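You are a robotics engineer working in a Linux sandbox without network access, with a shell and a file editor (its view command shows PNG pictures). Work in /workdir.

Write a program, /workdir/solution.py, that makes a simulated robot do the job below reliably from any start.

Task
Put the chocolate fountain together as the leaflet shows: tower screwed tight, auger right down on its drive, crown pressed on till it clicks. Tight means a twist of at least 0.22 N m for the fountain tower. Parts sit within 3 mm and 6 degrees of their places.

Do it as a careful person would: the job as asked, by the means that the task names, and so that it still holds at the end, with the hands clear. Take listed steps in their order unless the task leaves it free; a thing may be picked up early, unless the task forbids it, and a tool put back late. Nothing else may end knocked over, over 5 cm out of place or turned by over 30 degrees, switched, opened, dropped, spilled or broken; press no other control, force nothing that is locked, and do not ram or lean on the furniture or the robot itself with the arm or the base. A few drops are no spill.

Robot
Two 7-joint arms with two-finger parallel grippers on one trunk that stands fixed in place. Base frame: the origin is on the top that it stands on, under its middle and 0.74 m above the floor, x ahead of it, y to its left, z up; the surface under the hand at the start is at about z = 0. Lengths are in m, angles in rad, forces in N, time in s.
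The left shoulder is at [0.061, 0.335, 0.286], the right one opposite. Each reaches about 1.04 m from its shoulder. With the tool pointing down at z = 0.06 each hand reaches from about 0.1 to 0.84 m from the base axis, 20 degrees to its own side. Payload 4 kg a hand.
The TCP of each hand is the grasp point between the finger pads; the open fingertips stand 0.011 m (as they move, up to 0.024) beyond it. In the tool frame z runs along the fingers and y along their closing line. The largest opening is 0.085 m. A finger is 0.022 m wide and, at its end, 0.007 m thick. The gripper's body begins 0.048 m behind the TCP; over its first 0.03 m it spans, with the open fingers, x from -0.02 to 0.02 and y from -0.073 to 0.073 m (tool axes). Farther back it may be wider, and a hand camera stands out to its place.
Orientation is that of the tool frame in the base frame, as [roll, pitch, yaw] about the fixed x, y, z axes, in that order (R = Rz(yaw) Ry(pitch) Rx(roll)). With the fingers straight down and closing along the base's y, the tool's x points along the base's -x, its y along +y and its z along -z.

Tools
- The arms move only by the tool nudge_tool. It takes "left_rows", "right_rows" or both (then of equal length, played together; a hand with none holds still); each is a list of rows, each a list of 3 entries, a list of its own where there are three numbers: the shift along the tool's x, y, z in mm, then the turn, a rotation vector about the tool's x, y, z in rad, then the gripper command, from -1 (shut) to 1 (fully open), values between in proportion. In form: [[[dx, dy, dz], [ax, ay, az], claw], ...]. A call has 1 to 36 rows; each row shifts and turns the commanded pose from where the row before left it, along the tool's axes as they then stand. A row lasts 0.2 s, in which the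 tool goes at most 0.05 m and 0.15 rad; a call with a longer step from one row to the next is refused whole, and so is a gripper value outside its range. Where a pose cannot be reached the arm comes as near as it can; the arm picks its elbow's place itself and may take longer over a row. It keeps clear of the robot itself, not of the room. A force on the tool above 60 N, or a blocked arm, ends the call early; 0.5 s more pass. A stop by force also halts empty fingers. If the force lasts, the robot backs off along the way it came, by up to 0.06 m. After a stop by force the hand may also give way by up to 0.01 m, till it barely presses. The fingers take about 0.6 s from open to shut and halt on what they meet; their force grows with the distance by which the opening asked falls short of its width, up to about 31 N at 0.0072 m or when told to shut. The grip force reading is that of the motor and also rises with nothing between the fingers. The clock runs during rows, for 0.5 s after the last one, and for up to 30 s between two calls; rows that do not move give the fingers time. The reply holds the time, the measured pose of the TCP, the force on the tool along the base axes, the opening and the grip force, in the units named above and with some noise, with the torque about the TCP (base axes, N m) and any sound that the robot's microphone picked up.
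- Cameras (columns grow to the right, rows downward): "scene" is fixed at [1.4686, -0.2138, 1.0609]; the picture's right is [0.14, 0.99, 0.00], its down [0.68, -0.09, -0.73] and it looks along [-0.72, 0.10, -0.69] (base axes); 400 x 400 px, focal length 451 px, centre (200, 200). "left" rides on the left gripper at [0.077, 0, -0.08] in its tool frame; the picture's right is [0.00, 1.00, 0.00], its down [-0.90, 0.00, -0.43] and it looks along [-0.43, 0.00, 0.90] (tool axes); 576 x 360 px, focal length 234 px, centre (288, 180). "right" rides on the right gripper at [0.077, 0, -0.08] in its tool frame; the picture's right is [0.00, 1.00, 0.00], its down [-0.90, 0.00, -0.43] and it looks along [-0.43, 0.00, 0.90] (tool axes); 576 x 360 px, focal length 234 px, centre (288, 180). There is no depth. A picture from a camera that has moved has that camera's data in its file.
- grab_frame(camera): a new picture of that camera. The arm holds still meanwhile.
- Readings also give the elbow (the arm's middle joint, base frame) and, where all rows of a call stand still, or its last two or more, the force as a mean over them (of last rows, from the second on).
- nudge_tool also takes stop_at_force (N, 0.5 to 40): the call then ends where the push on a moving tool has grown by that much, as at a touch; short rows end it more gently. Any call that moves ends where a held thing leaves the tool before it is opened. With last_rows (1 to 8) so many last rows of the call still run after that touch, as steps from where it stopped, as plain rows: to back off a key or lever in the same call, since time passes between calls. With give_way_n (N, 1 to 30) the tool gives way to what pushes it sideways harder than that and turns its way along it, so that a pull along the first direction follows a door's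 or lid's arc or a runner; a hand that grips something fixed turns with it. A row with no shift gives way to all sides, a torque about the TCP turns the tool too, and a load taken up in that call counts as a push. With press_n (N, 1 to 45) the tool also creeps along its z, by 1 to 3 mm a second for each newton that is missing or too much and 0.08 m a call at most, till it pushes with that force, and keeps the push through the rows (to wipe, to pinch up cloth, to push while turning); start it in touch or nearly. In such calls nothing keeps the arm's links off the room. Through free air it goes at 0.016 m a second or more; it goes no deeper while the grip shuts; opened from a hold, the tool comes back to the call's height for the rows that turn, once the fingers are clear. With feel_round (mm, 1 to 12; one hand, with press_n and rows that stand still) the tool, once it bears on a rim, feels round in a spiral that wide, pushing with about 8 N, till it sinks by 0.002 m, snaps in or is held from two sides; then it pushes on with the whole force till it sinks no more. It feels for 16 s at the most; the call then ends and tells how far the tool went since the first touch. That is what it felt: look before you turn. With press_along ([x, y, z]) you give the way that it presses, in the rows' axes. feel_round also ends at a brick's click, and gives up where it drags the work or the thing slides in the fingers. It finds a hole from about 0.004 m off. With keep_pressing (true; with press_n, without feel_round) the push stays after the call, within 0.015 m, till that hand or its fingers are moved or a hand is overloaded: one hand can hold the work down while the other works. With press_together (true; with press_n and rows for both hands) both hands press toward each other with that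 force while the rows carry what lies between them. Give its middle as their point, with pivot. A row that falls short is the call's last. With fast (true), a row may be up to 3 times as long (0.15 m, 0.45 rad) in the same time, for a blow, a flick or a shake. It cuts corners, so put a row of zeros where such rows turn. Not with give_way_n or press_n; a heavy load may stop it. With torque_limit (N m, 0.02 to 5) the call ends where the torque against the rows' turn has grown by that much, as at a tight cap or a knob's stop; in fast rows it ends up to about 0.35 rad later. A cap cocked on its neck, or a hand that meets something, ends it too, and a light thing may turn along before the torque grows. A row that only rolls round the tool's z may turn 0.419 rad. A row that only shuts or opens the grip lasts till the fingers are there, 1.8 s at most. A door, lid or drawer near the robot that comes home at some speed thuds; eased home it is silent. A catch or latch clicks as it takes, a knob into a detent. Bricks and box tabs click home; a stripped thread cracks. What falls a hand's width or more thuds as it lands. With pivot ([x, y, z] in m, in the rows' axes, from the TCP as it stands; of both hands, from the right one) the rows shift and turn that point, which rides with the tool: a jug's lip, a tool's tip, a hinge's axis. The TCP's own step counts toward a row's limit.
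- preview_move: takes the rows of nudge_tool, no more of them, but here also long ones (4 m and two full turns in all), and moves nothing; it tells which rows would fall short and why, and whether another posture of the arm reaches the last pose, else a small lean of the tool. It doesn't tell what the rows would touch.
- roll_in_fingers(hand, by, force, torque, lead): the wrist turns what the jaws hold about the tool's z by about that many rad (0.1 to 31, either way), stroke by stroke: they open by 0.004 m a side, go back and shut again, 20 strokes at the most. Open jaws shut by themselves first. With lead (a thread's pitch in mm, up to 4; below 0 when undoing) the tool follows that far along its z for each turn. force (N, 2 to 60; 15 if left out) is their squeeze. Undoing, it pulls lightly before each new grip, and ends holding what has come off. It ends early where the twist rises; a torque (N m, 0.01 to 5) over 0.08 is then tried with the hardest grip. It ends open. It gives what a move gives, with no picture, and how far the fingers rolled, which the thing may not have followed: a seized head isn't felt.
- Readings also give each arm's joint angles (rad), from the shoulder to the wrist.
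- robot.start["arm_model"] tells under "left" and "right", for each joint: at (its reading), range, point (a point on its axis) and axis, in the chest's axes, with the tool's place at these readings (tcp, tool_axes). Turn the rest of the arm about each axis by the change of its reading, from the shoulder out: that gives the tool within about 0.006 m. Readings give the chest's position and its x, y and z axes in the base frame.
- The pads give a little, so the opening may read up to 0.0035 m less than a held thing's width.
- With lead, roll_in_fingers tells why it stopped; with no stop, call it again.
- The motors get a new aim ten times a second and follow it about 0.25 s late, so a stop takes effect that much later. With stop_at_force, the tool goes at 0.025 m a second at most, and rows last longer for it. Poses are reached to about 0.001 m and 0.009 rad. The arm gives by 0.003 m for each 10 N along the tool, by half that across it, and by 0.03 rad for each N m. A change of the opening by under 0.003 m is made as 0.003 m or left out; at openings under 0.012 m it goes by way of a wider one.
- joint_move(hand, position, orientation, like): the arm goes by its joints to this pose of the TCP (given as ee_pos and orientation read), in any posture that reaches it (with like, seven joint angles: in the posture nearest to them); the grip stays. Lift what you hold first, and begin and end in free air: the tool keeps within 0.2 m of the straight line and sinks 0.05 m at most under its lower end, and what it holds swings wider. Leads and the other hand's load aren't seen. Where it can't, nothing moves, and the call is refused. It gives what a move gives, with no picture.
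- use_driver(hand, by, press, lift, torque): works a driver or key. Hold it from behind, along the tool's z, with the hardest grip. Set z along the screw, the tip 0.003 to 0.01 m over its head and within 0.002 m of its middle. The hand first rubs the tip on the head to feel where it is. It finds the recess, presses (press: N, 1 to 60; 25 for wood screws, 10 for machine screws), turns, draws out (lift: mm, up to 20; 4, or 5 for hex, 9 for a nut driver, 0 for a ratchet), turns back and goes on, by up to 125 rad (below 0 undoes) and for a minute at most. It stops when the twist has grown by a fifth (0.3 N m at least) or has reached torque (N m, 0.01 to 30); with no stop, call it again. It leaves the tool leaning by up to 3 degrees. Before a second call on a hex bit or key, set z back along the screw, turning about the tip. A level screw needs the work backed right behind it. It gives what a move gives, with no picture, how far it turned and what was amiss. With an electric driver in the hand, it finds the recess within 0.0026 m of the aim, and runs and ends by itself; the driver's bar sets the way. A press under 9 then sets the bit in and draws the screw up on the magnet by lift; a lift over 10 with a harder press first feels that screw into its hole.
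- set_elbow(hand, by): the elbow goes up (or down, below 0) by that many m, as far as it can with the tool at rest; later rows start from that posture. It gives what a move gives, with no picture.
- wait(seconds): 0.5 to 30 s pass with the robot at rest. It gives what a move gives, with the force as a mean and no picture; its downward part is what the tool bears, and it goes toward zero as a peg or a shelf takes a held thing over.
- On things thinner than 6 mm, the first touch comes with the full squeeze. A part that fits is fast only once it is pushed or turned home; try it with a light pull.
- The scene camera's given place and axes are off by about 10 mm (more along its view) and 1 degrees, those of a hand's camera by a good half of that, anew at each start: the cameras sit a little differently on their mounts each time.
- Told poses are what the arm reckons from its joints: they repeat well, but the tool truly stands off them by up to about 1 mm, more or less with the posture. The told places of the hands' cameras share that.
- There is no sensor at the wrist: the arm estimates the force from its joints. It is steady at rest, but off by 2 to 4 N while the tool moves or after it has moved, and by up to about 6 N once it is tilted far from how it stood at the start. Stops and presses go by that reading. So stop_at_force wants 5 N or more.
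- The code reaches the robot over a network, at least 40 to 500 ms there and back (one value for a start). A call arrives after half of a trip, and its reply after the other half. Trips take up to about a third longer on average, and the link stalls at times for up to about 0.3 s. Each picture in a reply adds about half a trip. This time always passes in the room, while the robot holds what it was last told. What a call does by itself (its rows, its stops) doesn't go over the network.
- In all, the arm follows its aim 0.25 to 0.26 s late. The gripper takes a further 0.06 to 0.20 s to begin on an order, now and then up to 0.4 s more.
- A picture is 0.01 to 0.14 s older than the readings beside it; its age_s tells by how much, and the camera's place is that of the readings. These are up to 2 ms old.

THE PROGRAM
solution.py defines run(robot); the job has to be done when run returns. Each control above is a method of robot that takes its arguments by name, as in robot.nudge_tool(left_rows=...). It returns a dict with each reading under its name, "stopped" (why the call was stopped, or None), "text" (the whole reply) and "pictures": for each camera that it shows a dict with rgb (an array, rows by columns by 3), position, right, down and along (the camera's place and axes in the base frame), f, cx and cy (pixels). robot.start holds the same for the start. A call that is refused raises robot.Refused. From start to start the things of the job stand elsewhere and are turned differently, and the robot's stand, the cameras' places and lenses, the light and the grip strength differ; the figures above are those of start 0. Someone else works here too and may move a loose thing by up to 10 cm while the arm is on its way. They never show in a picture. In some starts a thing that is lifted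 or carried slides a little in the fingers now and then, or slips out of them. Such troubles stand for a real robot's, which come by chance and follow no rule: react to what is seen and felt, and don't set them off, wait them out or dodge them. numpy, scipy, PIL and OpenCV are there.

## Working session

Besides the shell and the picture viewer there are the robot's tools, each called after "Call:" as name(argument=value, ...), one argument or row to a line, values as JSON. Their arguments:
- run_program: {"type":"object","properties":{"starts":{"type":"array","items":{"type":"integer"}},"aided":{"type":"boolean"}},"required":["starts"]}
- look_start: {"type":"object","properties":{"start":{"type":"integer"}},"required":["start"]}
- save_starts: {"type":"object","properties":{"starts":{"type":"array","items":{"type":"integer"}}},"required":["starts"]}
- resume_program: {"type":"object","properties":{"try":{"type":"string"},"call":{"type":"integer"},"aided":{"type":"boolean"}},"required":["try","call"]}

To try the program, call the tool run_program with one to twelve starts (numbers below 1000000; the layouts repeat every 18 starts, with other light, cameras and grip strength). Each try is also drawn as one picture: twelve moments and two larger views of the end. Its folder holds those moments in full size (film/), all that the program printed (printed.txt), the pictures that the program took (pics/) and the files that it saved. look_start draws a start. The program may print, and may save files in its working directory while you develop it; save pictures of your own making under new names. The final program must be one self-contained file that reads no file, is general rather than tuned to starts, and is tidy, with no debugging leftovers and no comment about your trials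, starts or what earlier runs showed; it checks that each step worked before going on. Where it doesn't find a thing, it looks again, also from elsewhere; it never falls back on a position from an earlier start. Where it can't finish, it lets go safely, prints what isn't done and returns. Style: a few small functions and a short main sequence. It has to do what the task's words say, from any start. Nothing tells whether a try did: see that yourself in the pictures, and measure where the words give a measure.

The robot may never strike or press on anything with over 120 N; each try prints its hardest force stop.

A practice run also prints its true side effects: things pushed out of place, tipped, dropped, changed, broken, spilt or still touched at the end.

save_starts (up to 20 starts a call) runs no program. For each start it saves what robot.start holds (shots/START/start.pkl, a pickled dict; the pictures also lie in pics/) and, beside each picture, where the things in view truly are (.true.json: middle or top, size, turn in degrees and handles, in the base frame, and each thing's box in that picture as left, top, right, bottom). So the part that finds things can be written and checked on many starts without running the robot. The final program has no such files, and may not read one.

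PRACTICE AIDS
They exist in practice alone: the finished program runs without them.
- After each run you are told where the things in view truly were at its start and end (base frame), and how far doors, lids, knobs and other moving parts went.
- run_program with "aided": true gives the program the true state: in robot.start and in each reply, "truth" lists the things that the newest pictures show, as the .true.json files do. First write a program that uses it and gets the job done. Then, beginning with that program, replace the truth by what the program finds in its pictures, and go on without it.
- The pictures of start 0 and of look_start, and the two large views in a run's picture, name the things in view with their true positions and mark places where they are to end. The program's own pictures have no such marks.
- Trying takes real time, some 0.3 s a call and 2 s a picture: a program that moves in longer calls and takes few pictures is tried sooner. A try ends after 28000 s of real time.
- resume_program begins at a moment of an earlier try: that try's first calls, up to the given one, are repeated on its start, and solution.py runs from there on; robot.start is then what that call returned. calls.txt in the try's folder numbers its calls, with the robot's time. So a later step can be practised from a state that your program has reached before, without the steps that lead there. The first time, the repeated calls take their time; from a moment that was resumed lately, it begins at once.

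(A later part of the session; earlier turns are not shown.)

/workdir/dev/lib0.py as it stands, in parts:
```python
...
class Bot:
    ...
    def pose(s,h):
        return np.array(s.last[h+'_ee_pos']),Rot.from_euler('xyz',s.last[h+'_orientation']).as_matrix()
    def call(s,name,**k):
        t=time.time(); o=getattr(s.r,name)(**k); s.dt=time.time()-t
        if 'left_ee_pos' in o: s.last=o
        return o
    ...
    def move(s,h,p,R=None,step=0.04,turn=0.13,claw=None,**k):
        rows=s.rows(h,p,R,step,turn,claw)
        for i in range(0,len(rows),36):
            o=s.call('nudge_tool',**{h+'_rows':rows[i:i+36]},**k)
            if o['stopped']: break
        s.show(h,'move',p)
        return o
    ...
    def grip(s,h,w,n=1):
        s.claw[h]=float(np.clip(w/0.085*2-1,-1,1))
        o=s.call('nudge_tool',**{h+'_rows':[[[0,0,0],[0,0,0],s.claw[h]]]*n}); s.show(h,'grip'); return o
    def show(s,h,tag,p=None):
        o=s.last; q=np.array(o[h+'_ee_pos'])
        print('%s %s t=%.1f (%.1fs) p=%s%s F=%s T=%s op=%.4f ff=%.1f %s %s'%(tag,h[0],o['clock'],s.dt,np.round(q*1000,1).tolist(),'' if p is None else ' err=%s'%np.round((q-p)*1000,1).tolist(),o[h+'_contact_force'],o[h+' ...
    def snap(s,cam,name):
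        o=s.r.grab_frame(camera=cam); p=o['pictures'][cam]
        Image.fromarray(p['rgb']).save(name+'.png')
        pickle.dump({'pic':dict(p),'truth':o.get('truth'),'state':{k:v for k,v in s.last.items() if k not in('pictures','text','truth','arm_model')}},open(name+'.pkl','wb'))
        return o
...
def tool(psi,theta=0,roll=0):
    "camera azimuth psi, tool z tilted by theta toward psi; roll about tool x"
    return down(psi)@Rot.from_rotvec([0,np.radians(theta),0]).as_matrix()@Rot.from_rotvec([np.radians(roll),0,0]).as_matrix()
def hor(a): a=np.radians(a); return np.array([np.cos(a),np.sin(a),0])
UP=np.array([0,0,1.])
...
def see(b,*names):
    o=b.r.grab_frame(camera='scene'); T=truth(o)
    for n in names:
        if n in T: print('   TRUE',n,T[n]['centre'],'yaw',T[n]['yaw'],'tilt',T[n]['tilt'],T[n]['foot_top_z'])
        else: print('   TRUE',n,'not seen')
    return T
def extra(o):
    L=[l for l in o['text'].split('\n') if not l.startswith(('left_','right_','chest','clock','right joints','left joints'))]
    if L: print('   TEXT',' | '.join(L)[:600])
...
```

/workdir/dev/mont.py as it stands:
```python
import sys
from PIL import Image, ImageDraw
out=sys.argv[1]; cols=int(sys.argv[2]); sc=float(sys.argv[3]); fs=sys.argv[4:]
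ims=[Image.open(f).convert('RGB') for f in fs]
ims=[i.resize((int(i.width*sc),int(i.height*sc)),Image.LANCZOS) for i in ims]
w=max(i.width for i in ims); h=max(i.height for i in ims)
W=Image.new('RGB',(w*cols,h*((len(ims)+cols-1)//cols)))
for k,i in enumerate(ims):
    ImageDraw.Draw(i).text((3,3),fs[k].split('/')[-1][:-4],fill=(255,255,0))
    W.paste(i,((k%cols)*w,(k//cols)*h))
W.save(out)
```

Call:
resume_program(
  try="004_start3",
  call=21,
  aided=true,
)

```text
start 3: the program ran to its end; ended at 65 s after 28 calls; force stops 0; side effects: cf tower is still touched; picture: runs/005_start3/film.png
truly, at the start (base frame, m): chocolate fountain base middle [0.455, -0.093, 0.051], turned 112.0 degrees; fountain basin middle [0.702, -0.314, 0.029], turned -32.0 degrees; fountain auger middle [0.109, 0.097, 0.093], turned 142.0 degrees; large fountain tier middle [0.329, 0.097, 0.027], turned 142.0 degrees; medium fountain tier middle [0.227, 0.23, 0.025], turned 124.0 degrees; small fountain tier middle [0.264, -0.013, 0.023], turned 142.0 degrees; fountain tower middle [0.178, 0.048, 0.088], turned 142.0 degrees; fountain crown middle [0.196, 0.115, 0.023], turned 142.0 degrees; fountain leaflet middle [0.434, -0.435, 0.133], turned 135.0 degrees; basin board middle [0.656, -0.294, 0.004], turned 145.0 degrees; fountain parts board middle [0.244, 0.098, 0.011], turned 142.0 degrees
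truly, at the end (base frame, m): chocolate fountain base middle [0.455, -0.093, 0.051], turned 112.0 degrees; fountain basin middle [0.456, -0.093, 0.093], turned -32.0 degrees; fountain auger middle [0.109, 0.097, 0.093], turned 142.0 degrees; large fountain tier middle [0.329, 0.097, 0.027], turned 142.0 degrees; medium fountain tier middle [0.227, 0.23, 0.025], turned 124.0 degrees; small fountain tier middle [0.264, -0.013, 0.023], turned 142.0 degrees; fountain tower middle [0.455, -0.093, 0.165], turned -168.0 degrees; fountain crown middle [0.196, 0.115, 0.023], turned 142.0 degrees; fountain parts board middle [0.244, 0.098, 0.011], turned 142.0 degrees; basin board middle [0.656, -0.294, 0.004], turned 145.0 degrees; fountain leaflet middle [0.434, -0.435, 0.133], turned 135.0 degrees
[-0.4, -0.5, -2.0] T=[0.08, -0.07, 0.09] op=0.0679 ff=0.0  
move r t=49.6 (3.9s) p=[178.5, 48.1, 160.3] err=[0.5, 0.1, 0.3] F=[-0.6, -0.7, -1.2] T=[0.21, -0.07, 0.06] op=0.0679 ff=0.1  
grip r t=51.6 (3.2s) p=[178.6, 48.0, 160.5] F=[-0.4, -0.8, -1.1] T=[0.21, -0.02, 0.05] op=0.0316 ff=38.7  
   TRUE tower [0.178, 0.048, 0.088] yaw 142.0 tilt 0 [0.008, 0.168]
move r t=54.3 (3.1s) p=[177.6, 47.9, 308.7] err=[-0.4, -0.1, 0.7] F=[-0.7, 0.0, -2.1] T=[0.0, -0.08, 0.01] op=0.0316 ff=39.0  
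move r t=56.8 (4.0s) p=[455.6, -91.7, 314.0] err=[0.6, 1.3, 0.0] F=[-1.1, -0.3, -1.9] T=[0.07, -0.27, 0.04] op=0.0316 ff=39.1  
   TRUE tower [0.455, -0.091, 0.242] yaw -168.0 tilt 1 [0.161, 0.322]
move r t=59.1 (2.2s) p=[455.6, -93.8, 259.0] err=[0.0, -0.1, 0.0] F=[-0.5, 0.0, -1.9] T=[-0.01, -0.14, 0.06] op=0.0316 ff=39.4  
   TRUE tower [0.455, -0.093, 0.187] yaw -168.0 tilt 0 [0.107, 0.267]
move r t=63.1 (6.0s) p=[456.0, -93.5, 237.7] err=[0.4, 0.2, 18.7] F=[-0.8, -1.9, -1.6] T=[0.3, -0.21, 0.14] op=0.0316 ff=38.4 stopped in row 11 (right hand): the force on the tool changed by as much as was asked; the commanded pose now lies on the row's line, as far along as the tool got 
   TEXT stopped in row 11 (right hand): the force on the tool changed by as much as was asked; the commanded pose now lies on the row's line, as far along as the tool got
   TRUE tower [0.455, -0.093, 0.165] yaw -168.0 tilt 0 [0.085, 0.245]
   TRUE base [0.455, -0.093, 0.051] yaw 112.0 tilt 0 [0.0, 0.101]
   TRUE basin [0.456, -0.093, 0.093] yaw -32.0 tilt 0 [0.072, 0.113]
clock: 63.1
left_ee_pos: [0.4998, 0.0334, 0.1172]
left_orientation: [-0.01, -1.222, 1.234]
left_contact_force: [0.7, 0.9, 0.8]
left_torque: [-0.11, 0.1, 0.18]
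left_opening: 0.0853
left_finger_force: 0.0
left_joint angles: [-0.506, 2.108, -1.527, 1.197, 0.044, 1.274, 1.941]
left_elbow: [0.373, 0.5169, 0.076]
right_ee_pos: [0.456, -0.0935, 0.2377]
right_orientation: [-3.141, -0.002, 1.922]
right_contact_force: [-0.8, -1.9, -1.6]
right_torque: [0.3, -0.21, 0.14]
right_opening: 0.0316
right_finger_force: 38.4
right_joint angles: [0.253, 0.459, -0.424, 1.539, 0.197, 1.185, 1.21]
right_elbow: [0.2399, -0.29, 0.6642]
right joints allow a turn about the tool's z of: [5.411, -2.618]
chest position: [-0.0002, 0.0, 0.2858]
chest axes: [[1.0, 0.0, 0.0], [0.0, 1.0, 0.0], [0.0, 0.0, 1.0]]
stopped in row 11 (right hand): the force on the tool changed by as much as was asked; the commanded pose now lies on the row's line, as far along as the tool got
```

```bash
cd /workdir; head -8 runs/005_start3/printed.txt | cut -c1-230; tail -5 runs/005_start3/calls.txt; cat > dev/e5.py <<'EOF'
def run(robot):
    b=Bot(robot); h='right'
    for i in range(5):
        o=b.call('roll_in_fingers',hand=h,by=6.28,force=25,torque=0.3,lead=3); b.show(h,'roll'); extra(o); print({k:v for k,v in o.items() if not k.startswith(('left_','right_','chest','text','truth','pictures'))})
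        see(b,'tower','base','basin')
        if o['stopped']: break
    b.snap('left','side5')
EOF
cat dev/lib0.py dev/e5.py > solution.py
```

```text
   TRUE basin [0.453, -0.091, 0.129] yaw -32.0 tilt 1 [0.106, 0.152]
   TRUE base [0.455, -0.093, 0.051] yaw 112.0 tilt 0 [0.0, 0.101]
move r t=32.8 (2.9s) p=[390.4, -29.4, 141.7] err=[-0.3, -1.0, 0.0] F=[-0.4, -0.3, -3.2] T=[0.24, 0.15, 0.17] op=0.0029 ff=34.8  
move r t=35.9 (5.8s) p=[390.8, -28.4, 116.8] err=[0.1, 0.0, 10.1] F=[-0.7, -0.8, -3.0] T=[0.34, 0.05, 0.26] op=0.0029 ff=34.3 stopped in row 11 (right hand): the force on the tool changed by as much as was asked; the commanded pos
   TEXT stopped in row 11 (right hand): the force on the tool changed by as much as was asked; the commanded pose now lies on the row's line, as far along as the tool got
   TRUE basin [0.456, -0.093, 0.094] yaw -32.0 tilt 1 [0.071, 0.117]
   TRUE base [0.455, -0.093, 0.051] yaw 112.0 tilt 0 [0.0, 0.101]
grip r t=39.8 (3.5s) p=[390.7, -28.4, 116.6] F=[-0.8, -1.3, -0.2] T=[0.31, -0.08, 0.22] op=0.0348 ff=0.2  
45 60.0 s grab_frame
46 63.1 s nudge_tool
47 63.5 s grab_frame
48 63.9 s grab_frame
49 64.5 s grab_frame
```

Call:
resume_program(
  try="005_start3",
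  call=46,
  aided=true,
)

```text
start 3: the program ran to its end; ended at 172 s after 9 calls; force stops 0; side effects: none; picture: runs/006_start3/film.png
truly, at the start (base frame, m): chocolate fountain base middle [0.455, -0.093, 0.051], turned 112.0 degrees; fountain basin middle [0.702, -0.314, 0.029], turned -32.0 degrees; fountain auger middle [0.109, 0.097, 0.093], turned 142.0 degrees; large fountain tier middle [0.329, 0.097, 0.027], turned 142.0 degrees; medium fountain tier middle [0.227, 0.23, 0.025], turned 124.0 degrees; small fountain tier middle [0.264, -0.013, 0.023], turned 142.0 degrees; fountain tower middle [0.178, 0.048, 0.088], turned 142.0 degrees; fountain crown middle [0.196, 0.115, 0.023], turned 142.0 degrees; fountain leaflet middle [0.434, -0.435, 0.133], turned 135.0 degrees; basin board middle [0.656, -0.294, 0.004], turned 145.0 degrees; fountain parts board middle [0.244, 0.098, 0.011], turned 142.0 degrees
truly, at the end (base frame, m): chocolate fountain base middle [0.455, -0.093, 0.051], turned 110.0 degrees; fountain basin middle [0.456, -0.093, 0.093], turned -34.0 degrees; fountain auger middle [0.109, 0.097, 0.093], turned 142.0 degrees; large fountain tier middle [0.329, 0.097, 0.027], turned 142.0 degrees; medium fountain tier middle [0.227, 0.23, 0.025], turned 124.0 degrees; small fountain tier middle [0.264, -0.013, 0.023], turned 142.0 degrees; fountain tower middle [0.455, -0.093, 0.156], turned -179.0 degrees; fountain crown middle [0.196, 0.115, 0.023], turned 142.0 degrees; fountain parts board middle [0.244, 0.098, 0.011], turned 142.0 degrees; basin board middle [0.656, -0.294, 0.004], turned 145.0 degrees; fountain leaflet middle [0.434, -0.435, 0.133], turned 135.0 degrees
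roll r t=87.5 (42.2s) p=[455.7, -93.5, 234.6] F=[-0.5, -0.1, 0.1] T=[0.14, -0.05, 0.0] op=0.0481 ff=0.1  
   TEXT fingers rolled: 6.283 | strokes: 3
{'stopped': None, 'clock': 87.5, 'fingers rolled': 6.283, 'strokes': 3}
   TRUE tower [0.455, -0.093, 0.162] yaw -168.0 tilt 0 [0.082, 0.242]
   TRUE base [0.455, -0.093, 0.051] yaw 112.0 tilt 0 [0.0, 0.101]
   TRUE basin [0.456, -0.093, 0.093] yaw -32.0 tilt 0 [0.072, 0.113]
roll r t=122.6 (56.9s) p=[455.7, -93.4, 231.0] F=[-1.7, -0.3, -0.3] T=[0.18, -0.26, 0.08] op=0.0481 ff=0.1  
   TEXT fingers rolled: 6.283 | strokes: 4
{'stopped': None, 'clock': 122.6, 'fingers rolled': 6.283, 'strokes': 4}
   TRUE tower [0.455, -0.093, 0.159] yaw -169.0 tilt 0 [0.079, 0.239]
   TRUE base [0.455, -0.093, 0.051] yaw 112.0 tilt 0 [0.0, 0.101]
   TRUE basin [0.456, -0.093, 0.093] yaw -32.0 tilt 0 [0.072, 0.113]
roll r t=157.8 (69.9s) p=[455.7, -93.7, 228.1] F=[-0.5, -1.6, -0.7] T=[0.24, -0.15, 0.12] op=0.0476 ff=0.0  
   TEXT fingers rolled: 6.283 | strokes: 4
{'stopped': None, 'clock': 157.8, 'fingers rolled': 6.283, 'strokes': 4}
   TRUE tower [0.455, -0.093, 0.156] yaw -171.0 tilt 0 [0.076, 0.236]
   TRUE base [0.455, -0.093, 0.051] yaw 112.0 tilt 0 [0.0, 0.101]
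   TRUE basin [0.456, -0.093, 0.093] yaw -32.0 tilt 0 [0.072, 0.113]
roll r t=170.6 (15.1s) p=[455.4, -93.8, 227.9] F=[0.0, -0.1, -0.1] T=[0.08, -0.04, 0.05] op=0.0476 ff=0.1 the twist at the wrist rose to the torque asked for 
   TEXT fingers rolled: 0.017 | strokes: 2 | stopped: the twist at the wrist rose to the torque asked for
{'stopped': 'the twist at the wrist rose to the torque asked for', 'clock': 170.6, 'fingers rolled': 0.017, 'strokes': 2}
   TRUE tower [0.455, -0.093, 0.156] yaw -179.0 tilt 0 [0.076, 0.236]
   TRUE base [0.455, -0.093, 0.051] yaw 110.0 tilt 0 [0.0, 0.101]
   TRUE basin [0.456, -0.093, 0.093] yaw -34.0 tilt 0 [0.072, 0.113]
```

```bash
cd /workdir; cat > dev/e6.py <<'EOF'
def spin(b,h,a,step=0.4,dz=0,**k):
    n=int(np.ceil(abs(a)/step)); o=b.call('nudge_tool',**{h+'_rows':[[[0,0,dz/n],[0,0,a/n],b.claw[h]]]*n},**k); b.show(h,'spin%.2f q7=%.2f'%(a,o[h+'_joint angles'][6])); extra(o); return o
def run(robot):
    b=Bot(robot); h='right'
    for i in range(6):
        q7=b.last[h+'_joint angles'][6]
        o=spin(b,h,q7+2.5,step=0.3,press_n=6,torque_limit=0.25)
        see(b,'tower','base')
        if o['stopped']: break
        b.grip(h,0.046); spin(b,h,o[h+'_joint angles'][6]-2.5); b.grip(h,0)
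    for tq in (0.2,0.3,0.4,0.5,0.7,1.0):
        b.grip(h,0.046); spin(b,h,b.last[h+'_joint angles'][6]-1.5);spin(b,h,0.1); b.grip(h,0)
        b.call('nudge_tool',right_rows=[[[0,0,0],[0,0,0],-1]]*8,press_n=30,keep_pressing=True); b.show(h,'press')
        print('TQ',tq)
        o=spin(b,h,0.8,step=0.025,press_n=30,torque_limit=tq)
        see(b,'tower','base')
EOF
cat dev/lib0.py dev/e6.py > solution.py; sed -i "s/o\['stopped'\] or ''/(o['stopped'] or '')[:70]/" dev/lib0.py solution.py
```

```text
(no output)
```

Call:
resume_program(
  try="005_start3",
  call=46,
  aided=true,
)

```text
start 3: the program ran to its end; ended at 203 s after 64 calls; force stops 0; side effects: cf tower is still touched; picture: runs/007_start3/film.png
truly, at the start (base frame, m): chocolate fountain base middle [0.455, -0.093, 0.051], turned 112.0 degrees; fountain basin middle [0.702, -0.314, 0.029], turned -32.0 degrees; fountain auger middle [0.109, 0.097, 0.093], turned 142.0 degrees; large fountain tier middle [0.329, 0.097, 0.027], turned 142.0 degrees; medium fountain tier middle [0.227, 0.23, 0.025], turned 124.0 degrees; small fountain tier middle [0.264, -0.013, 0.023], turned 142.0 degrees; fountain tower middle [0.178, 0.048, 0.088], turned 142.0 degrees; fountain crown middle [0.196, 0.115, 0.023], turned 142.0 degrees; fountain leaflet middle [0.434, -0.435, 0.133], turned 135.0 degrees; basin board middle [0.656, -0.294, 0.004], turned 145.0 degrees; fountain parts board middle [0.244, 0.098, 0.011], turned 142.0 degrees
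truly, at the end (base frame, m): chocolate fountain base middle [0.454, -0.093, 0.051], turned 112.0 degrees; fountain basin middle [0.455, -0.093, 0.093], turned -32.0 degrees; fountain auger middle [0.109, 0.097, 0.093], turned 142.0 degrees; large fountain tier middle [0.329, 0.097, 0.027], turned 142.0 degrees; medium fountain tier middle [0.227, 0.23, 0.025], turned 124.0 degrees; small fountain tier middle [0.264, -0.013, 0.023], turned 142.0 degrees; fountain tower middle [0.454, -0.093, 0.156], turned -179.0 degrees; fountain crown middle [0.196, 0.115, 0.023], turned 142.0 degrees; fountain parts board middle [0.244, 0.098, 0.011], turned 142.0 degrees; basin board middle [0.656, -0.294, 0.004], turned 145.0 degrees; fountain leaflet middle [0.434, -0.435, 0.133], turned 135.0 degrees
0 (2.4s) p=[455.3, -93.5, 227.6] F=[0.0, 1.1, 0.2] T=[0.02, -0.08, 0.0] op=0.0316 ff=38.9  
press r t=173.5 (6.7s) p=[455.2, -93.5, 227.5] F=[-3.1, -5.4, 31.5] T=[-0.03, 0.09, 0.09] op=0.0316 ff=39.3  
TQ 0.5
spin0.80 q7=1.39 r t=174.8 (3.9s) p=[455.0, -93.5, 227.5] F=[-0.5, -0.8, 0.8] T=[0.11, 0.17, -0.21] op=0.0316 ff=38.3 stopped in row 3 (right hand): the torque grew by the amount asked; th 
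   TEXT stopped in row 3 (right hand): the torque grew by the amount asked; the commanded pose is now the measured one
   TRUE tower [0.454, -0.093, 0.156] yaw -177.0 tilt 0 [0.076, 0.236]
   TRUE base [0.454, -0.093, 0.051] yaw 112.0 tilt 0 [0.0, 0.101]
grip r t=176.7 (3.1s) p=[454.9, -93.5, 227.4] F=[-0.2, -1.6, 0.1] T=[0.3, -0.01, -0.01] op=0.0461 ff=0.1  
spin-0.11 q7=1.50 r t=177.7 (1.5s) p=[454.9, -93.5, 227.7] F=[-0.1, -0.4, -1.5] T=[0.18, 0.01, -0.08] op=0.0461 ff=0.0  
spin0.10 q7=1.40 r t=178.7 (1.5s) p=[454.9, -93.3, 227.4] F=[-0.6, 0.0, -2.5] T=[0.07, -0.05, 0.01] op=0.0461 ff=0.0  
grip r t=180.6 (4.1s) p=[454.7, -93.5, 227.7] F=[-0.1, -0.2, -1.9] T=[-0.16, 0.09, 0.0] op=0.0316 ff=38.4  
press r t=183.0 (6.5s) p=[454.7, -93.4, 227.6] F=[-5.5, -6.3, 29.6] T=[-0.01, 0.11, 0.1] op=0.0316 ff=38.6  
TQ 0.7
spin0.80 q7=1.38 r t=184.4 (3.4s) p=[454.5, -93.4, 227.6] F=[-2.0, -0.3, -2.1] T=[0.42, -0.23, 0.12] op=0.0316 ff=38.6 stopped in row 3 (right hand): the torque grew by the amount asked; th 
   TEXT stopped in row 3 (right hand): the torque grew by the amount asked; the commanded pose is now the measured one
   TRUE tower [0.454, -0.093, 0.156] yaw -178.0 tilt 0 [0.076, 0.236]
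   TRUE base [0.454, -0.093, 0.051] yaw 112.0 tilt 0 [0.0, 0.101]
grip r t=186.4 (3.6s) p=[454.5, -93.4, 227.5] F=[-0.6, -1.3, -2.2] T=[0.27, -0.07, 0.07] op=0.0461 ff=0.0  
spin-0.12 q7=1.49 r t=187.5 (1.2s) p=[454.5, -93.3, 227.8] F=[-0.6, -0.5, -0.9] T=[0.14, -0.05, 0.1] op=0.0461 ff=0.0  
spin0.10 q7=1.40 r t=188.6 (1.8s) p=[454.6, -93.5, 227.3] F=[-0.5, -0.5, -0.9] T=[0.2, 0.05, 0.06] op=0.0461 ff=0.0  
grip r t=190.0 (2.2s) p=[454.5, -93.5, 227.7] F=[-0.7, -0.3, -0.8] T=[0.38, -0.15, 0.08] op=0.0316 ff=38.9  
press r t=192.4 (5.5s) p=[454.5, -93.4, 227.7] F=[-6.0, -6.3, 30.7] T=[0.04, 0.18, 0.13] op=0.0316 ff=39.1  
TQ 1.0
spin0.80 q7=0.73 r t=202.4 (28.9s) p=[455.5, -94.8, 227.6] F=[-3.5, -8.8, 29.9] T=[-0.15, 0.36, 0.37] op=0.0319 ff=38.2  
   TRUE tower [0.454, -0.093, 0.156] yaw -179.0 tilt 0 [0.076, 0.236]
   TRUE base [0.454, -0.093, 0.051] yaw 112.0 tilt 0 [0.0, 0.101]
```

```bash
cd /workdir; cut -c1-220 runs/007_start3/printed.txt | grep -v '^grip'
```

```text
spin3.71 q7=-2.15 r t=69.5 (11.8s) p=[455.6, -93.0, 235.6] F=[-1.8, 1.1, 5.8] T=[0.0, -0.4, 0.02] op=0.0316 ff=38.7  
   TRUE tower [0.455, -0.093, 0.163] yaw -21.0 tilt 0 [0.083, 0.243]
   TRUE base [0.455, -0.093, 0.051] yaw 112.0 tilt 0 [0.0, 0.101]
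spin-4.65 q7=1.57 r t=76.9 (4.1s) p=[455.3, -93.9, 232.7] F=[-0.8, -0.2, -0.5] T=[0.08, -0.13, 0.07] op=0.0461 ff=0.1  
spin4.07 q7=-1.87 r t=86.9 (18.0s) p=[455.6, -93.5, 233.3] F=[-0.8, 0.9, 3.7] T=[0.02, 0.09, -0.01] op=0.0316 ff=39.0  
   TRUE tower [0.455, -0.093, 0.161] yaw 106.0 tilt 0 [0.081, 0.241]
   TRUE base [0.455, -0.093, 0.051] yaw 112.0 tilt 0 [0.0, 0.101]
spin-4.37 q7=1.78 r t=93.6 (4.3s) p=[455.2, -94.0, 230.3] F=[0.1, -1.0, 0.1] T=[0.17, 0.11, 0.01] op=0.0461 ff=0.1  
spin4.28 q7=-1.84 r t=102.8 (14.8s) p=[455.5, -93.7, 231.0] F=[-2.0, -1.6, 4.4] T=[0.23, -0.12, 0.03] op=0.0307 ff=38.2  
   TRUE tower [0.455, -0.093, 0.159] yaw -138.0 tilt 0 [0.079, 0.239]
   TRUE base [0.455, -0.093, 0.051] yaw 112.0 tilt 0 [0.0, 0.101]
spin-4.34 q7=1.87 r t=109.6 (5.1s) p=[454.8, -94.0, 227.8] F=[-0.3, -0.1, -0.6] T=[0.09, -0.03, 0.03] op=0.0464 ff=0.0  
spin4.36 q7=-1.83 r t=122.2 (27.2s) p=[455.5, -93.6, 229.2] F=[-1.3, -1.8, 5.8] T=[0.14, 0.01, 0.15] op=0.0313 ff=37.9  
   TRUE tower [0.455, -0.093, 0.157] yaw -23.0 tilt 0 [0.077, 0.237]
   TRUE base [0.455, -0.093, 0.051] yaw 112.0 tilt 0 [0.0, 0.101]
spin-4.33 q7=1.82 r t=129.0 (6.9s) p=[455.5, -93.6, 225.8] F=[-0.6, 0.0, -1.2] T=[0.06, -0.14, -0.01] op=0.0455 ff=0.0  
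spin4.31 q7=-0.42 r t=136.3 (16.5s) p=[455.1, -93.3, 227.9] F=[0.6, -1.0, -0.3] T=[0.11, 0.02, 0.13] op=0.0316 ff=38.9 stopped in row 10 (right hand): the torque grew by the amount asked; t 
   TEXT stopped in row 10 (right hand): the torque grew by the amount asked; the commanded pose is now the measured one
   TRUE tower [0.455, -0.093, 0.156] yaw -173.0 tilt 0 [0.076, 0.236]
   TRUE base [0.455, -0.093, 0.051] yaw 112.0 tilt 0 [0.0, 0.101]
spin-1.92 q7=1.09 r t=140.5 (2.8s) p=[456.0, -93.7, 228.0] F=[-2.6, -1.6, -0.7] T=[0.26, -0.26, -0.05] op=0.0461 ff=0.1  
spin0.10 q7=1.00 r t=141.5 (1.8s) p=[455.7, -94.0, 227.8] F=[-2.5, -0.5, -0.3] T=[0.2, -0.27, -0.03] op=0.0461 ff=0.0  
press r t=145.8 (5.2s) p=[455.6, -93.4, 227.6] F=[-4.6, -5.8, 29.7] T=[-0.04, 0.09, 0.02] op=0.0316 ff=38.8  
TQ 0.2
spin0.80 q7=0.98 r t=147.3 (3.8s) p=[455.6, -93.3, 227.5] F=[-0.5, -0.5, -1.3] T=[0.13, 0.12, -0.34] op=0.0316 ff=39.1 stopped in row 3 (right hand): the torque grew by the amount asked; th 
   TEXT stopped in row 3 (right hand): the torque grew by the amount asked; the commanded pose is now the measured one
   TRUE tower [0.455, -0.093, 0.156] yaw -175.0 tilt 0 [0.076, 0.236]
   TRUE base [0.455, -0.093, 0.051] yaw 112.0 tilt 0 [0.0, 0.101]
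spin-0.52 q7=1.44 r t=150.3 (2.1s) p=[456.3, -93.9, 227.2] F=[-0.3, -1.2, 0.0] T=[0.26, -0.07, 0.08] op=0.0461 ff=0.0  
spin0.10 q7=1.34 r t=151.4 (1.7s) p=[456.1, -93.6, 227.3] F=[-0.1, -1.1, -1.3] T=[0.17, 0.0, 0.05] op=0.0461 ff=0.0  
press r t=155.2 (5.0s) p=[455.9, -93.6, 227.5] F=[-3.2, -6.4, 30.8] T=[-0.08, 0.03, 0.08] op=0.0319 ff=38.6  
TQ 0.3
spin0.80 q7=1.33 r t=156.4 (4.2s) p=[455.9, -93.6, 227.5] F=[-1.0, -1.4, 1.3] T=[0.08, 0.0, -0.13] op=0.0319 ff=38.2 stopped in row 3 (right hand): the torque grew by the amount asked; th 
   TEXT stopped in row 3 (right hand): the torque grew by the amount asked; the commanded pose is now the measured one
   TRUE tower [0.455, -0.093, 0.156] yaw -176.0 tilt 0 [0.076, 0.236]
   TRUE base [0.455, -0.093, 0.051] yaw 112.0 tilt 0 [0.0, 0.101]
spin-0.16 q7=1.48 r t=159.1 (1.1s) p=[455.8, -93.7, 227.7] F=[0.3, -0.4, -1.3] T=[0.12, 0.05, 0.05] op=0.0464 ff=0.0  
spin0.10 q7=1.39 r t=160.1 (1.9s) p=[455.4, -93.3, 227.3] F=[-2.0, 0.0, -1.4] T=[0.06, -0.25, 0.03] op=0.0464 ff=0.1  
press r t=164.3 (5.6s) p=[455.3, -93.4, 227.5] F=[-3.0, -5.1, 29.4] T=[-0.13, 0.02, 0.06] op=0.0316 ff=38.7  
TQ 0.4
spin0.80 q7=1.38 r t=165.6 (3.1s) p=[455.3, -93.5, 227.5] F=[-0.7, -1.5, -0.4] T=[0.33, -0.04, -0.2] op=0.0316 ff=39.0 stopped in row 3 (right hand): the torque grew by the amount asked; th 
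   TEXT stopped in row 3 (right hand): the torque grew by the amount asked; the commanded pose is now the measured one
   TRUE tower [0.455, -0.093, 0.156] yaw -177.0 tilt 0 [0.076, 0.236]
   TRUE base [0.455, -0.093, 0.051] yaw 112.0 tilt 0 [0.0, 0.101]
spin-0.11 q7=1.49 r t=168.5 (1.9s) p=[455.2, -93.5, 227.7] F=[-0.5, -0.7, -0.4] T=[0.16, -0.03, -0.09] op=0.0461 ff=0.1  
spin0.10 q7=1.39 r t=169.5 (1.2s) p=[455.4, -93.2, 227.4] F=[0.0, -0.8, 0.2] T=[0.18, 0.01, 0.02] op=0.0461 ff=0.1  
press r t=173.5 (6.7s) p=[455.2, -93.5, 227.5] F=[-3.1, -5.4, 31.5] T=[-0.03, 0.09, 0.09] op=0.0316 ff=39.3  
TQ 0.5
spin0.80 q7=1.39 r t=174.8 (3.9s) p=[455.0, -93.5, 227.5] F=[-0.5, -0.8, 0.8] T=[0.11, 0.17, -0.21] op=0.0316 ff=38.3 stopped in row 3 (right hand): the torque grew by the amount asked; th 
   TEXT stopped in row 3 (right hand): the torque grew by the amount asked; the commanded pose is now the measured one
   TRUE tower [0.454, -0.093, 0.156] yaw -177.0 tilt 0 [0.076, 0.236]
   TRUE base [0.454, -0.093, 0.051] yaw 112.0 tilt 0 [0.0, 0.101]
spin-0.11 q7=1.50 r t=177.7 (1.5s) p=[454.9, -93.5, 227.7] F=[-0.1, -0.4, -1.5] T=[0.18, 0.01, -0.08] op=0.0461 ff=0.0  
spin0.10 q7=1.40 r t=178.7 (1.5s) p=[454.9, -93.3, 227.4] F=[-0.6, 0.0, -2.5] T=[0.07, -0.05, 0.01] op=0.0461 ff=0.0  
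press r t=183.0 (6.5s) p=[454.7, -93.4, 227.6] F=[-5.5, -6.3, 29.6] T=[-0.01, 0.11, 0.1] op=0.0316 ff=38.6  
TQ 0.7
spin0.80 q7=1.38 r t=184.4 (3.4s) p=[454.5, -93.4, 227.6] F=[-2.0, -0.3, -2.1] T=[0.42, -0.23, 0.12] op=0.0316 ff=38.6 stopped in row 3 (right hand): the torque grew by the amount asked; th 
   TEXT stopped in row 3 (right hand): the torque grew by the amount asked; the commanded pose is now the measured one
   TRUE tower [0.454, -0.093, 0.156] yaw -178.0 tilt 0 [0.076, 0.236]
   TRUE base [0.454, -0.093, 0.051] yaw 112.0 tilt 0 [0.0, 0.101]
spin-0.12 q7=1.49 r t=187.5 (1.2s) p=[454.5, -93.3, 227.8] F=[-0.6, -0.5, -0.9] T=[0.14, -0.05, 0.1] op=0.0461 ff=0.0  
spin0.10 q7=1.40 r t=188.6 (1.8s) p=[454.6, -93.5, 227.3] F=[-0.5, -0.5, -0.9] T=[0.2, 0.05, 0.06] op=0.0461 ff=0.0  
press r t=192.4 (5.5s) p=[454.5, -93.4, 227.7] F=[-6.0, -6.3, 30.7] T=[0.04, 0.18, 0.13] op=0.0316 ff=39.1  
TQ 1.0
spin0.80 q7=0.73 r t=202.4 (28.9s) p=[455.5, -94.8, 227.6] F=[-3.5, -8.8, 29.9] T=[-0.15, 0.36, 0.37] op=0.0319 ff=38.2  
   TRUE tower [0.454, -0.093, 0.156] yaw -179.0 tilt 0 [0.076, 0.236]
   TRUE base [0.454, -0.093, 0.051] yaw 112.0 tilt 0 [0.0, 0.101]
```

```bash
cd /workdir
cat > dev/e7.py <<'EOF'
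def spin(b,h,a,step=0.4,dz=0,**k):
    n=int(np.ceil(abs(a)/step)); o=b.call('nudge_tool',**{h+'_rows':[[[0,0,dz/n],[0,0,a/n],b.claw[h]]]*n},**k); b.show(h,'spin%.2f q7=%.2f'%(a,o[h+'_joint angles'][6])); extra(o); return o
def run(robot):
    b=Bot(robot); h='right'; b.claw[h]=0.1
    T=see(b,'base'); B=np.array([*T['base']['centre'][:2],0])
    b.move(h,b.pose(h)[0]+UP*0.07); b.move(h,b.pose(h)[0],tool(60)); b.snap(h,'tower_done')
    b.move('left',b.pose('left')[0]+UP*0.1+hor(70)*0.03)
    t=np.array([*T['auger']['centre'][:2],0.178]); R=tool(60)
    b.move(h,t+UP*0.12,R); b.move(h,t+UP*0.05,R); b.snap(h,'auger_pre')
    b.move(h,t+UP*0.008,R,stop_at_force=8); extra(b.grip(h,0)); b.snap(h,'auger_grip'); see(b,'auger')
    b.move(h,t+UP*0.04,R); b.move(h,t+UP*0.26,R); b.snap(h,'auger_up')
    p=B+UP*(0.236+0.178+0.02)
    b.move(h,p,R); T=see(b,'auger'); b.snap(h,'auger_over')
    p=b.pose(h)[0]+np.r_[B[:2]-T['auger']['centre'][:2],0]
    b.move(h,p-UP*0.012,R); b.snap('left','side6');  b.snap(h,'auger_over2'); see(b,'auger')
    extra(b.move(h,p-UP*0.04,R,step=0.004,stop_at_force=6))
    extra(b.move(h,p-UP*0.145,R,step=0.01))
    extra(b.move(h,p-UP*0.175,R,step=0.003,stop_at_force=6)); see(b,'auger'); b.snap('left','side7')
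    for i in range(3):
        spin(b,h,0.6,step=0.06,press_n=5); see(b,'auger','base')
    b.grip(h,0.04); b.move(h,b.pose(h)[0]+UP*0.04); see(b,'auger');  b.snap(h,'auger_done'); b.snap('left','side8')
EOF
cat dev/lib0.py dev/e7.py > solution.py; tail -3 runs/006_start3/calls.txt
```

```text
53 170.6 s roll_in_fingers
54 170.9 s grab_frame
55 171.4 s grab_frame
```

Call:
resume_program(
  try="006_start3",
  call=53,
  aided=true,
)

```text
start 3: the program ran to its end; ended at 224 s after 38 calls; force stops 0; side effects: none; picture: runs/008_start3/film.png
truly, at the start (base frame, m): chocolate fountain base middle [0.455, -0.093, 0.051], turned 112.0 degrees; fountain basin middle [0.702, -0.314, 0.029], turned -32.0 degrees; fountain auger middle [0.109, 0.097, 0.093], turned 142.0 degrees; large fountain tier middle [0.329, 0.097, 0.027], turned 142.0 degrees; medium fountain tier middle [0.227, 0.23, 0.025], turned 124.0 degrees; small fountain tier middle [0.264, -0.013, 0.023], turned 142.0 degrees; fountain tower middle [0.178, 0.048, 0.088], turned 142.0 degrees; fountain crown middle [0.196, 0.115, 0.023], turned 142.0 degrees; fountain leaflet middle [0.434, -0.435, 0.133], turned 135.0 degrees; basin board middle [0.656, -0.294, 0.004], turned 145.0 degrees; fountain parts board middle [0.244, 0.098, 0.011], turned 142.0 degrees
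truly, at the end (base frame, m): chocolate fountain base middle [0.455, -0.093, 0.051], turned 110.0 degrees; fountain basin middle [0.456, -0.093, 0.093], turned -34.0 degrees; fountain auger middle [0.455, -0.093, 0.175], turned 37.0 degrees; large fountain tier middle [0.329, 0.097, 0.027], turned 142.0 degrees; medium fountain tier middle [0.227, 0.23, 0.025], turned 124.0 degrees; small fountain tier middle [0.264, -0.013, 0.023], turned 142.0 degrees; fountain tower middle [0.455, -0.093, 0.156], turned -179.0 degrees; fountain crown middle [0.196, 0.115, 0.023], turned 142.0 degrees; fountain parts board middle [0.244, 0.098, 0.011], turned 142.0 degrees; fountain leaflet middle [0.434, -0.435, 0.133], turned 135.0 degrees; basin board middle [0.656, -0.294, 0.004], turned 145.0 degrees
.06] op=0.0119 ff=38.7  
   TRUE auger [0.108, 0.097, 0.093] yaw 142.0 tilt 0 [0.008, 0.178]
move r t=190.1 (2.0s) p=[108.9, 96.8, 217.3] err=[-0.1, -0.2, -0.7] F=[-0.3, 0.3, -1.4] T=[0.07, 0.0, 0.03] op=0.0119 ff=38.9  
move r t=192.1 (2.6s) p=[109.0, 96.8, 438.3] err=[0.0, -0.2, 0.3] F=[-1.0, -0.4, -1.7] T=[0.19, -0.14, -0.08] op=0.0119 ff=39.1  
move r t=195.7 (4.8s) p=[455.5, -92.8, 432.8] err=[0.5, 0.2, -1.2] F=[-0.6, -1.2, -0.8] T=[0.21, -0.01, 0.06] op=0.0119 ff=38.3  
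   TRUE auger [0.456, -0.093, 0.34] yaw 141.0 tilt 1 [0.255, 0.426]
move r t=197.8 (2.2s) p=[453.4, -93.2, 421.3] err=[-1.1, -0.4, 0.5] F=[0.6, -0.2, -0.6] T=[0.13, 0.15, 0.1] op=0.0119 ff=38.9  
   TRUE auger [0.453, -0.093, 0.329] yaw 141.0 tilt 0 [0.244, 0.414]
move r t=201.9 (4.0s) p=[455.4, -92.7, 392.7] err=[0.9, 0.1, -0.1] F=[-0.1, -1.2, -1.1] T=[0.26, -0.01, 0.05] op=0.0119 ff=39.5  
move r t=204.9 (4.6s) p=[454.6, -92.3, 287.0] err=[0.1, 0.5, -0.8] F=[0.0, 1.0, -1.2] T=[-0.05, 0.0, -0.1] op=0.0119 ff=39.4  
move r t=207.7 (5.8s) p=[453.9, -92.9, 267.4] err=[-0.6, -0.1, 9.6] F=[-0.3, -1.1, 0.0] T=[0.08, -0.14, 0.03] op=0.0116 ff=38.6 stopped in row 10 (right hand): the force on the tool changed by as mu 
   TEXT stopped in row 10 (right hand): the force on the tool changed by as much as was asked; the commanded pose now lies on the row's line, as far along as the tool got
   TRUE auger [0.454, -0.093, 0.175] yaw 140.0 tilt 0 [0.09, 0.26]
spin0.60 q7=-0.02 r t=211.6 (8.7s) p=[455.0, -93.3, 267.4] F=[0.0, -1.2, 5.1] T=[0.16, -0.15, 0.08] op=0.0116 ff=39.2  
   TRUE auger [0.454, -0.093, 0.175] yaw 105.0 tilt 0 [0.09, 0.26]
   TRUE base [0.455, -0.093, 0.051] yaw 110.0 tilt 0 [0.0, 0.101]
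spin0.60 q7=-0.58 r t=215.2 (10.2s) p=[455.2, -93.6, 267.4] F=[0.5, -0.9, 5.0] T=[0.13, -0.01, 0.11] op=0.0116 ff=38.7  
   TRUE auger [0.455, -0.093, 0.175] yaw 71.0 tilt 0 [0.09, 0.26]
   TRUE base [0.455, -0.093, 0.051] yaw 110.0 tilt 0 [0.0, 0.101]
spin0.60 q7=-1.13 r t=218.6 (8.4s) p=[455.2, -93.6, 267.4] F=[1.3, -1.6, 5.4] T=[0.14, 0.03, -0.01] op=0.0116 ff=38.6  
   TRUE auger [0.454, -0.093, 0.175] yaw 37.0 tilt 0 [0.09, 0.26]
   TRUE base [0.455, -0.093, 0.051] yaw 110.0 tilt 0 [0.0, 0.101]
grip r t=220.9 (4.0s) p=[455.2, -93.7, 267.3] F=[0.9, -1.5, 0.3] T=[0.21, 0.1, -0.02] op=0.0403 ff=0.0  
move r t=222.1 (1.6s) p=[453.8, -93.5, 304.8] err=[-1.4, 0.2, -2.5] F=[0.0, -0.6, -0.7] T=[0.13, -0.12, -0.04] op=0.0403 ff=0.1  
   TRUE auger [0.455, -0.093, 0.175] yaw 37.0 tilt 0 [0.09, 0.26]
```

```bash
cd /workdir; cut -c1-200 runs/008_start3/printed.txt | head -20; cd runs/008_start3;  python3 ../../dev/mont.py ../../v/a.png 3 1.1 tower_done.png auger_pre.png auger_grip.png auger_up.png auger_over2.png auger_done.png side6.png side7.png side8.png
```

```text
   TRUE base [0.455, -0.093, 0.051] yaw 110.0 tilt 0 [0.0, 0.101]
move r t=172.3 (1.3s) p=[455.7, -94.6, 298.5] err=[0.0, -0.7, 0.6] F=[-1.2, -0.7, -0.4] T=[0.22, -0.13, 0.07] op=0.0476 ff=0.1  
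move r t=176.9 (4.6s) p=[456.1, -93.4, 298.1] err=[0.4, 1.2, -0.4] F=[-0.6, -1.9, 0.2] T=[0.4, -0.05, 0.04] op=0.0476 ff=0.1  
move l t=178.9 (1.6s) p=[510.3, 61.9, 217.8] err=[0.2, 0.3, 0.6] F=[-0.7, -1.0, -0.1] T=[-0.35, 0.18, 0.31] op=0.0853 ff=0.1  
move r t=181.8 (2.7s) p=[108.4, 97.2, 298.8] err=[-0.6, 0.2, 0.8] F=[-1.3, -1.4, -1.8] T=[0.3, -0.22, 0.07] op=0.0476 ff=0.0  
move r t=183.1 (1.7s) p=[109.1, 97.2, 228.6] err=[0.1, 0.2, 0.6] F=[-1.0, -0.4, 0.4] T=[0.17, -0.14, 0.08] op=0.0476 ff=0.1  
move r t=186.1 (3.0s) p=[108.8, 97.6, 185.3] err=[-0.2, 0.6, -0.7] F=[-0.7, -0.2, 0.4] T=[0.18, -0.07, 0.07] op=0.0476 ff=0.1  
grip r t=188.0 (3.0s) p=[108.8, 97.7, 185.7] F=[-0.5, -0.2, 0.6] T=[0.19, -0.05, 0.06] op=0.0119 ff=38.7  
   TRUE auger [0.108, 0.097, 0.093] yaw 142.0 tilt 0 [0.008, 0.178]
move r t=190.1 (2.0s) p=[108.9, 96.8, 217.3] err=[-0.1, -0.2, -0.7] F=[-0.3, 0.3, -1.4] T=[0.07, 0.0, 0.03] op=0.0119 ff=38.9  
move r t=192.1 (2.6s) p=[109.0, 96.8, 438.3] err=[0.0, -0.2, 0.3] F=[-1.0, -0.4, -1.7] T=[0.19, -0.14, -0.08] op=0.0119 ff=39.1  
move r t=195.7 (4.8s) p=[455.5, -92.8, 432.8] err=[0.5, 0.2, -1.2] F=[-0.6, -1.2, -0.8] T=[0.21, -0.01, 0.06] op=0.0119 ff=38.3  
   TRUE auger [0.456, -0.093, 0.34] yaw 141.0 tilt 1 [0.255, 0.426]
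move r t=197.8 (2.2s) p=[453.4, -93.2, 421.3] err=[-1.1, -0.4, 0.5] F=[0.6, -0.2, -0.6] T=[0.13, 0.15, 0.1] op=0.0119 ff=38.9  
   TRUE auger [0.453, -0.093, 0.329] yaw 141.0 tilt 0 [0.244, 0.414]
move r t=201.9 (4.0s) p=[455.4, -92.7, 392.7] err=[0.9, 0.1, -0.1] F=[-0.1, -1.2, -1.1] T=[0.26, -0.01, 0.05] op=0.0119 ff=39.5  
move r t=204.9 (4.6s) p=[454.6, -92.3, 287.0] err=[0.1, 0.5, -0.8] F=[0.0, 1.0, -1.2] T=[-0.05, 0.0, -0.1] op=0.0119 ff=39.4  
move r t=207.7 (5.8s) p=[453.9, -92.9, 267.4] err=[-0.6, -0.1, 9.6] F=[-0.3, -1.1, 0.0] T=[0.08, -0.14, 0.03] op=0.0116 ff=38.6 stopped in row 10 (right hand): the force on the tool changed by as mu 
   TEXT stopped in row 10 (right hand): the force on the tool changed by as much as was asked; the commanded pose now lies on the row's line, as far along as the tool got
   TRUE auger [0.454, -0.093, 0.175] yaw 140.0 tilt 0 [0.09, 0.26]
```

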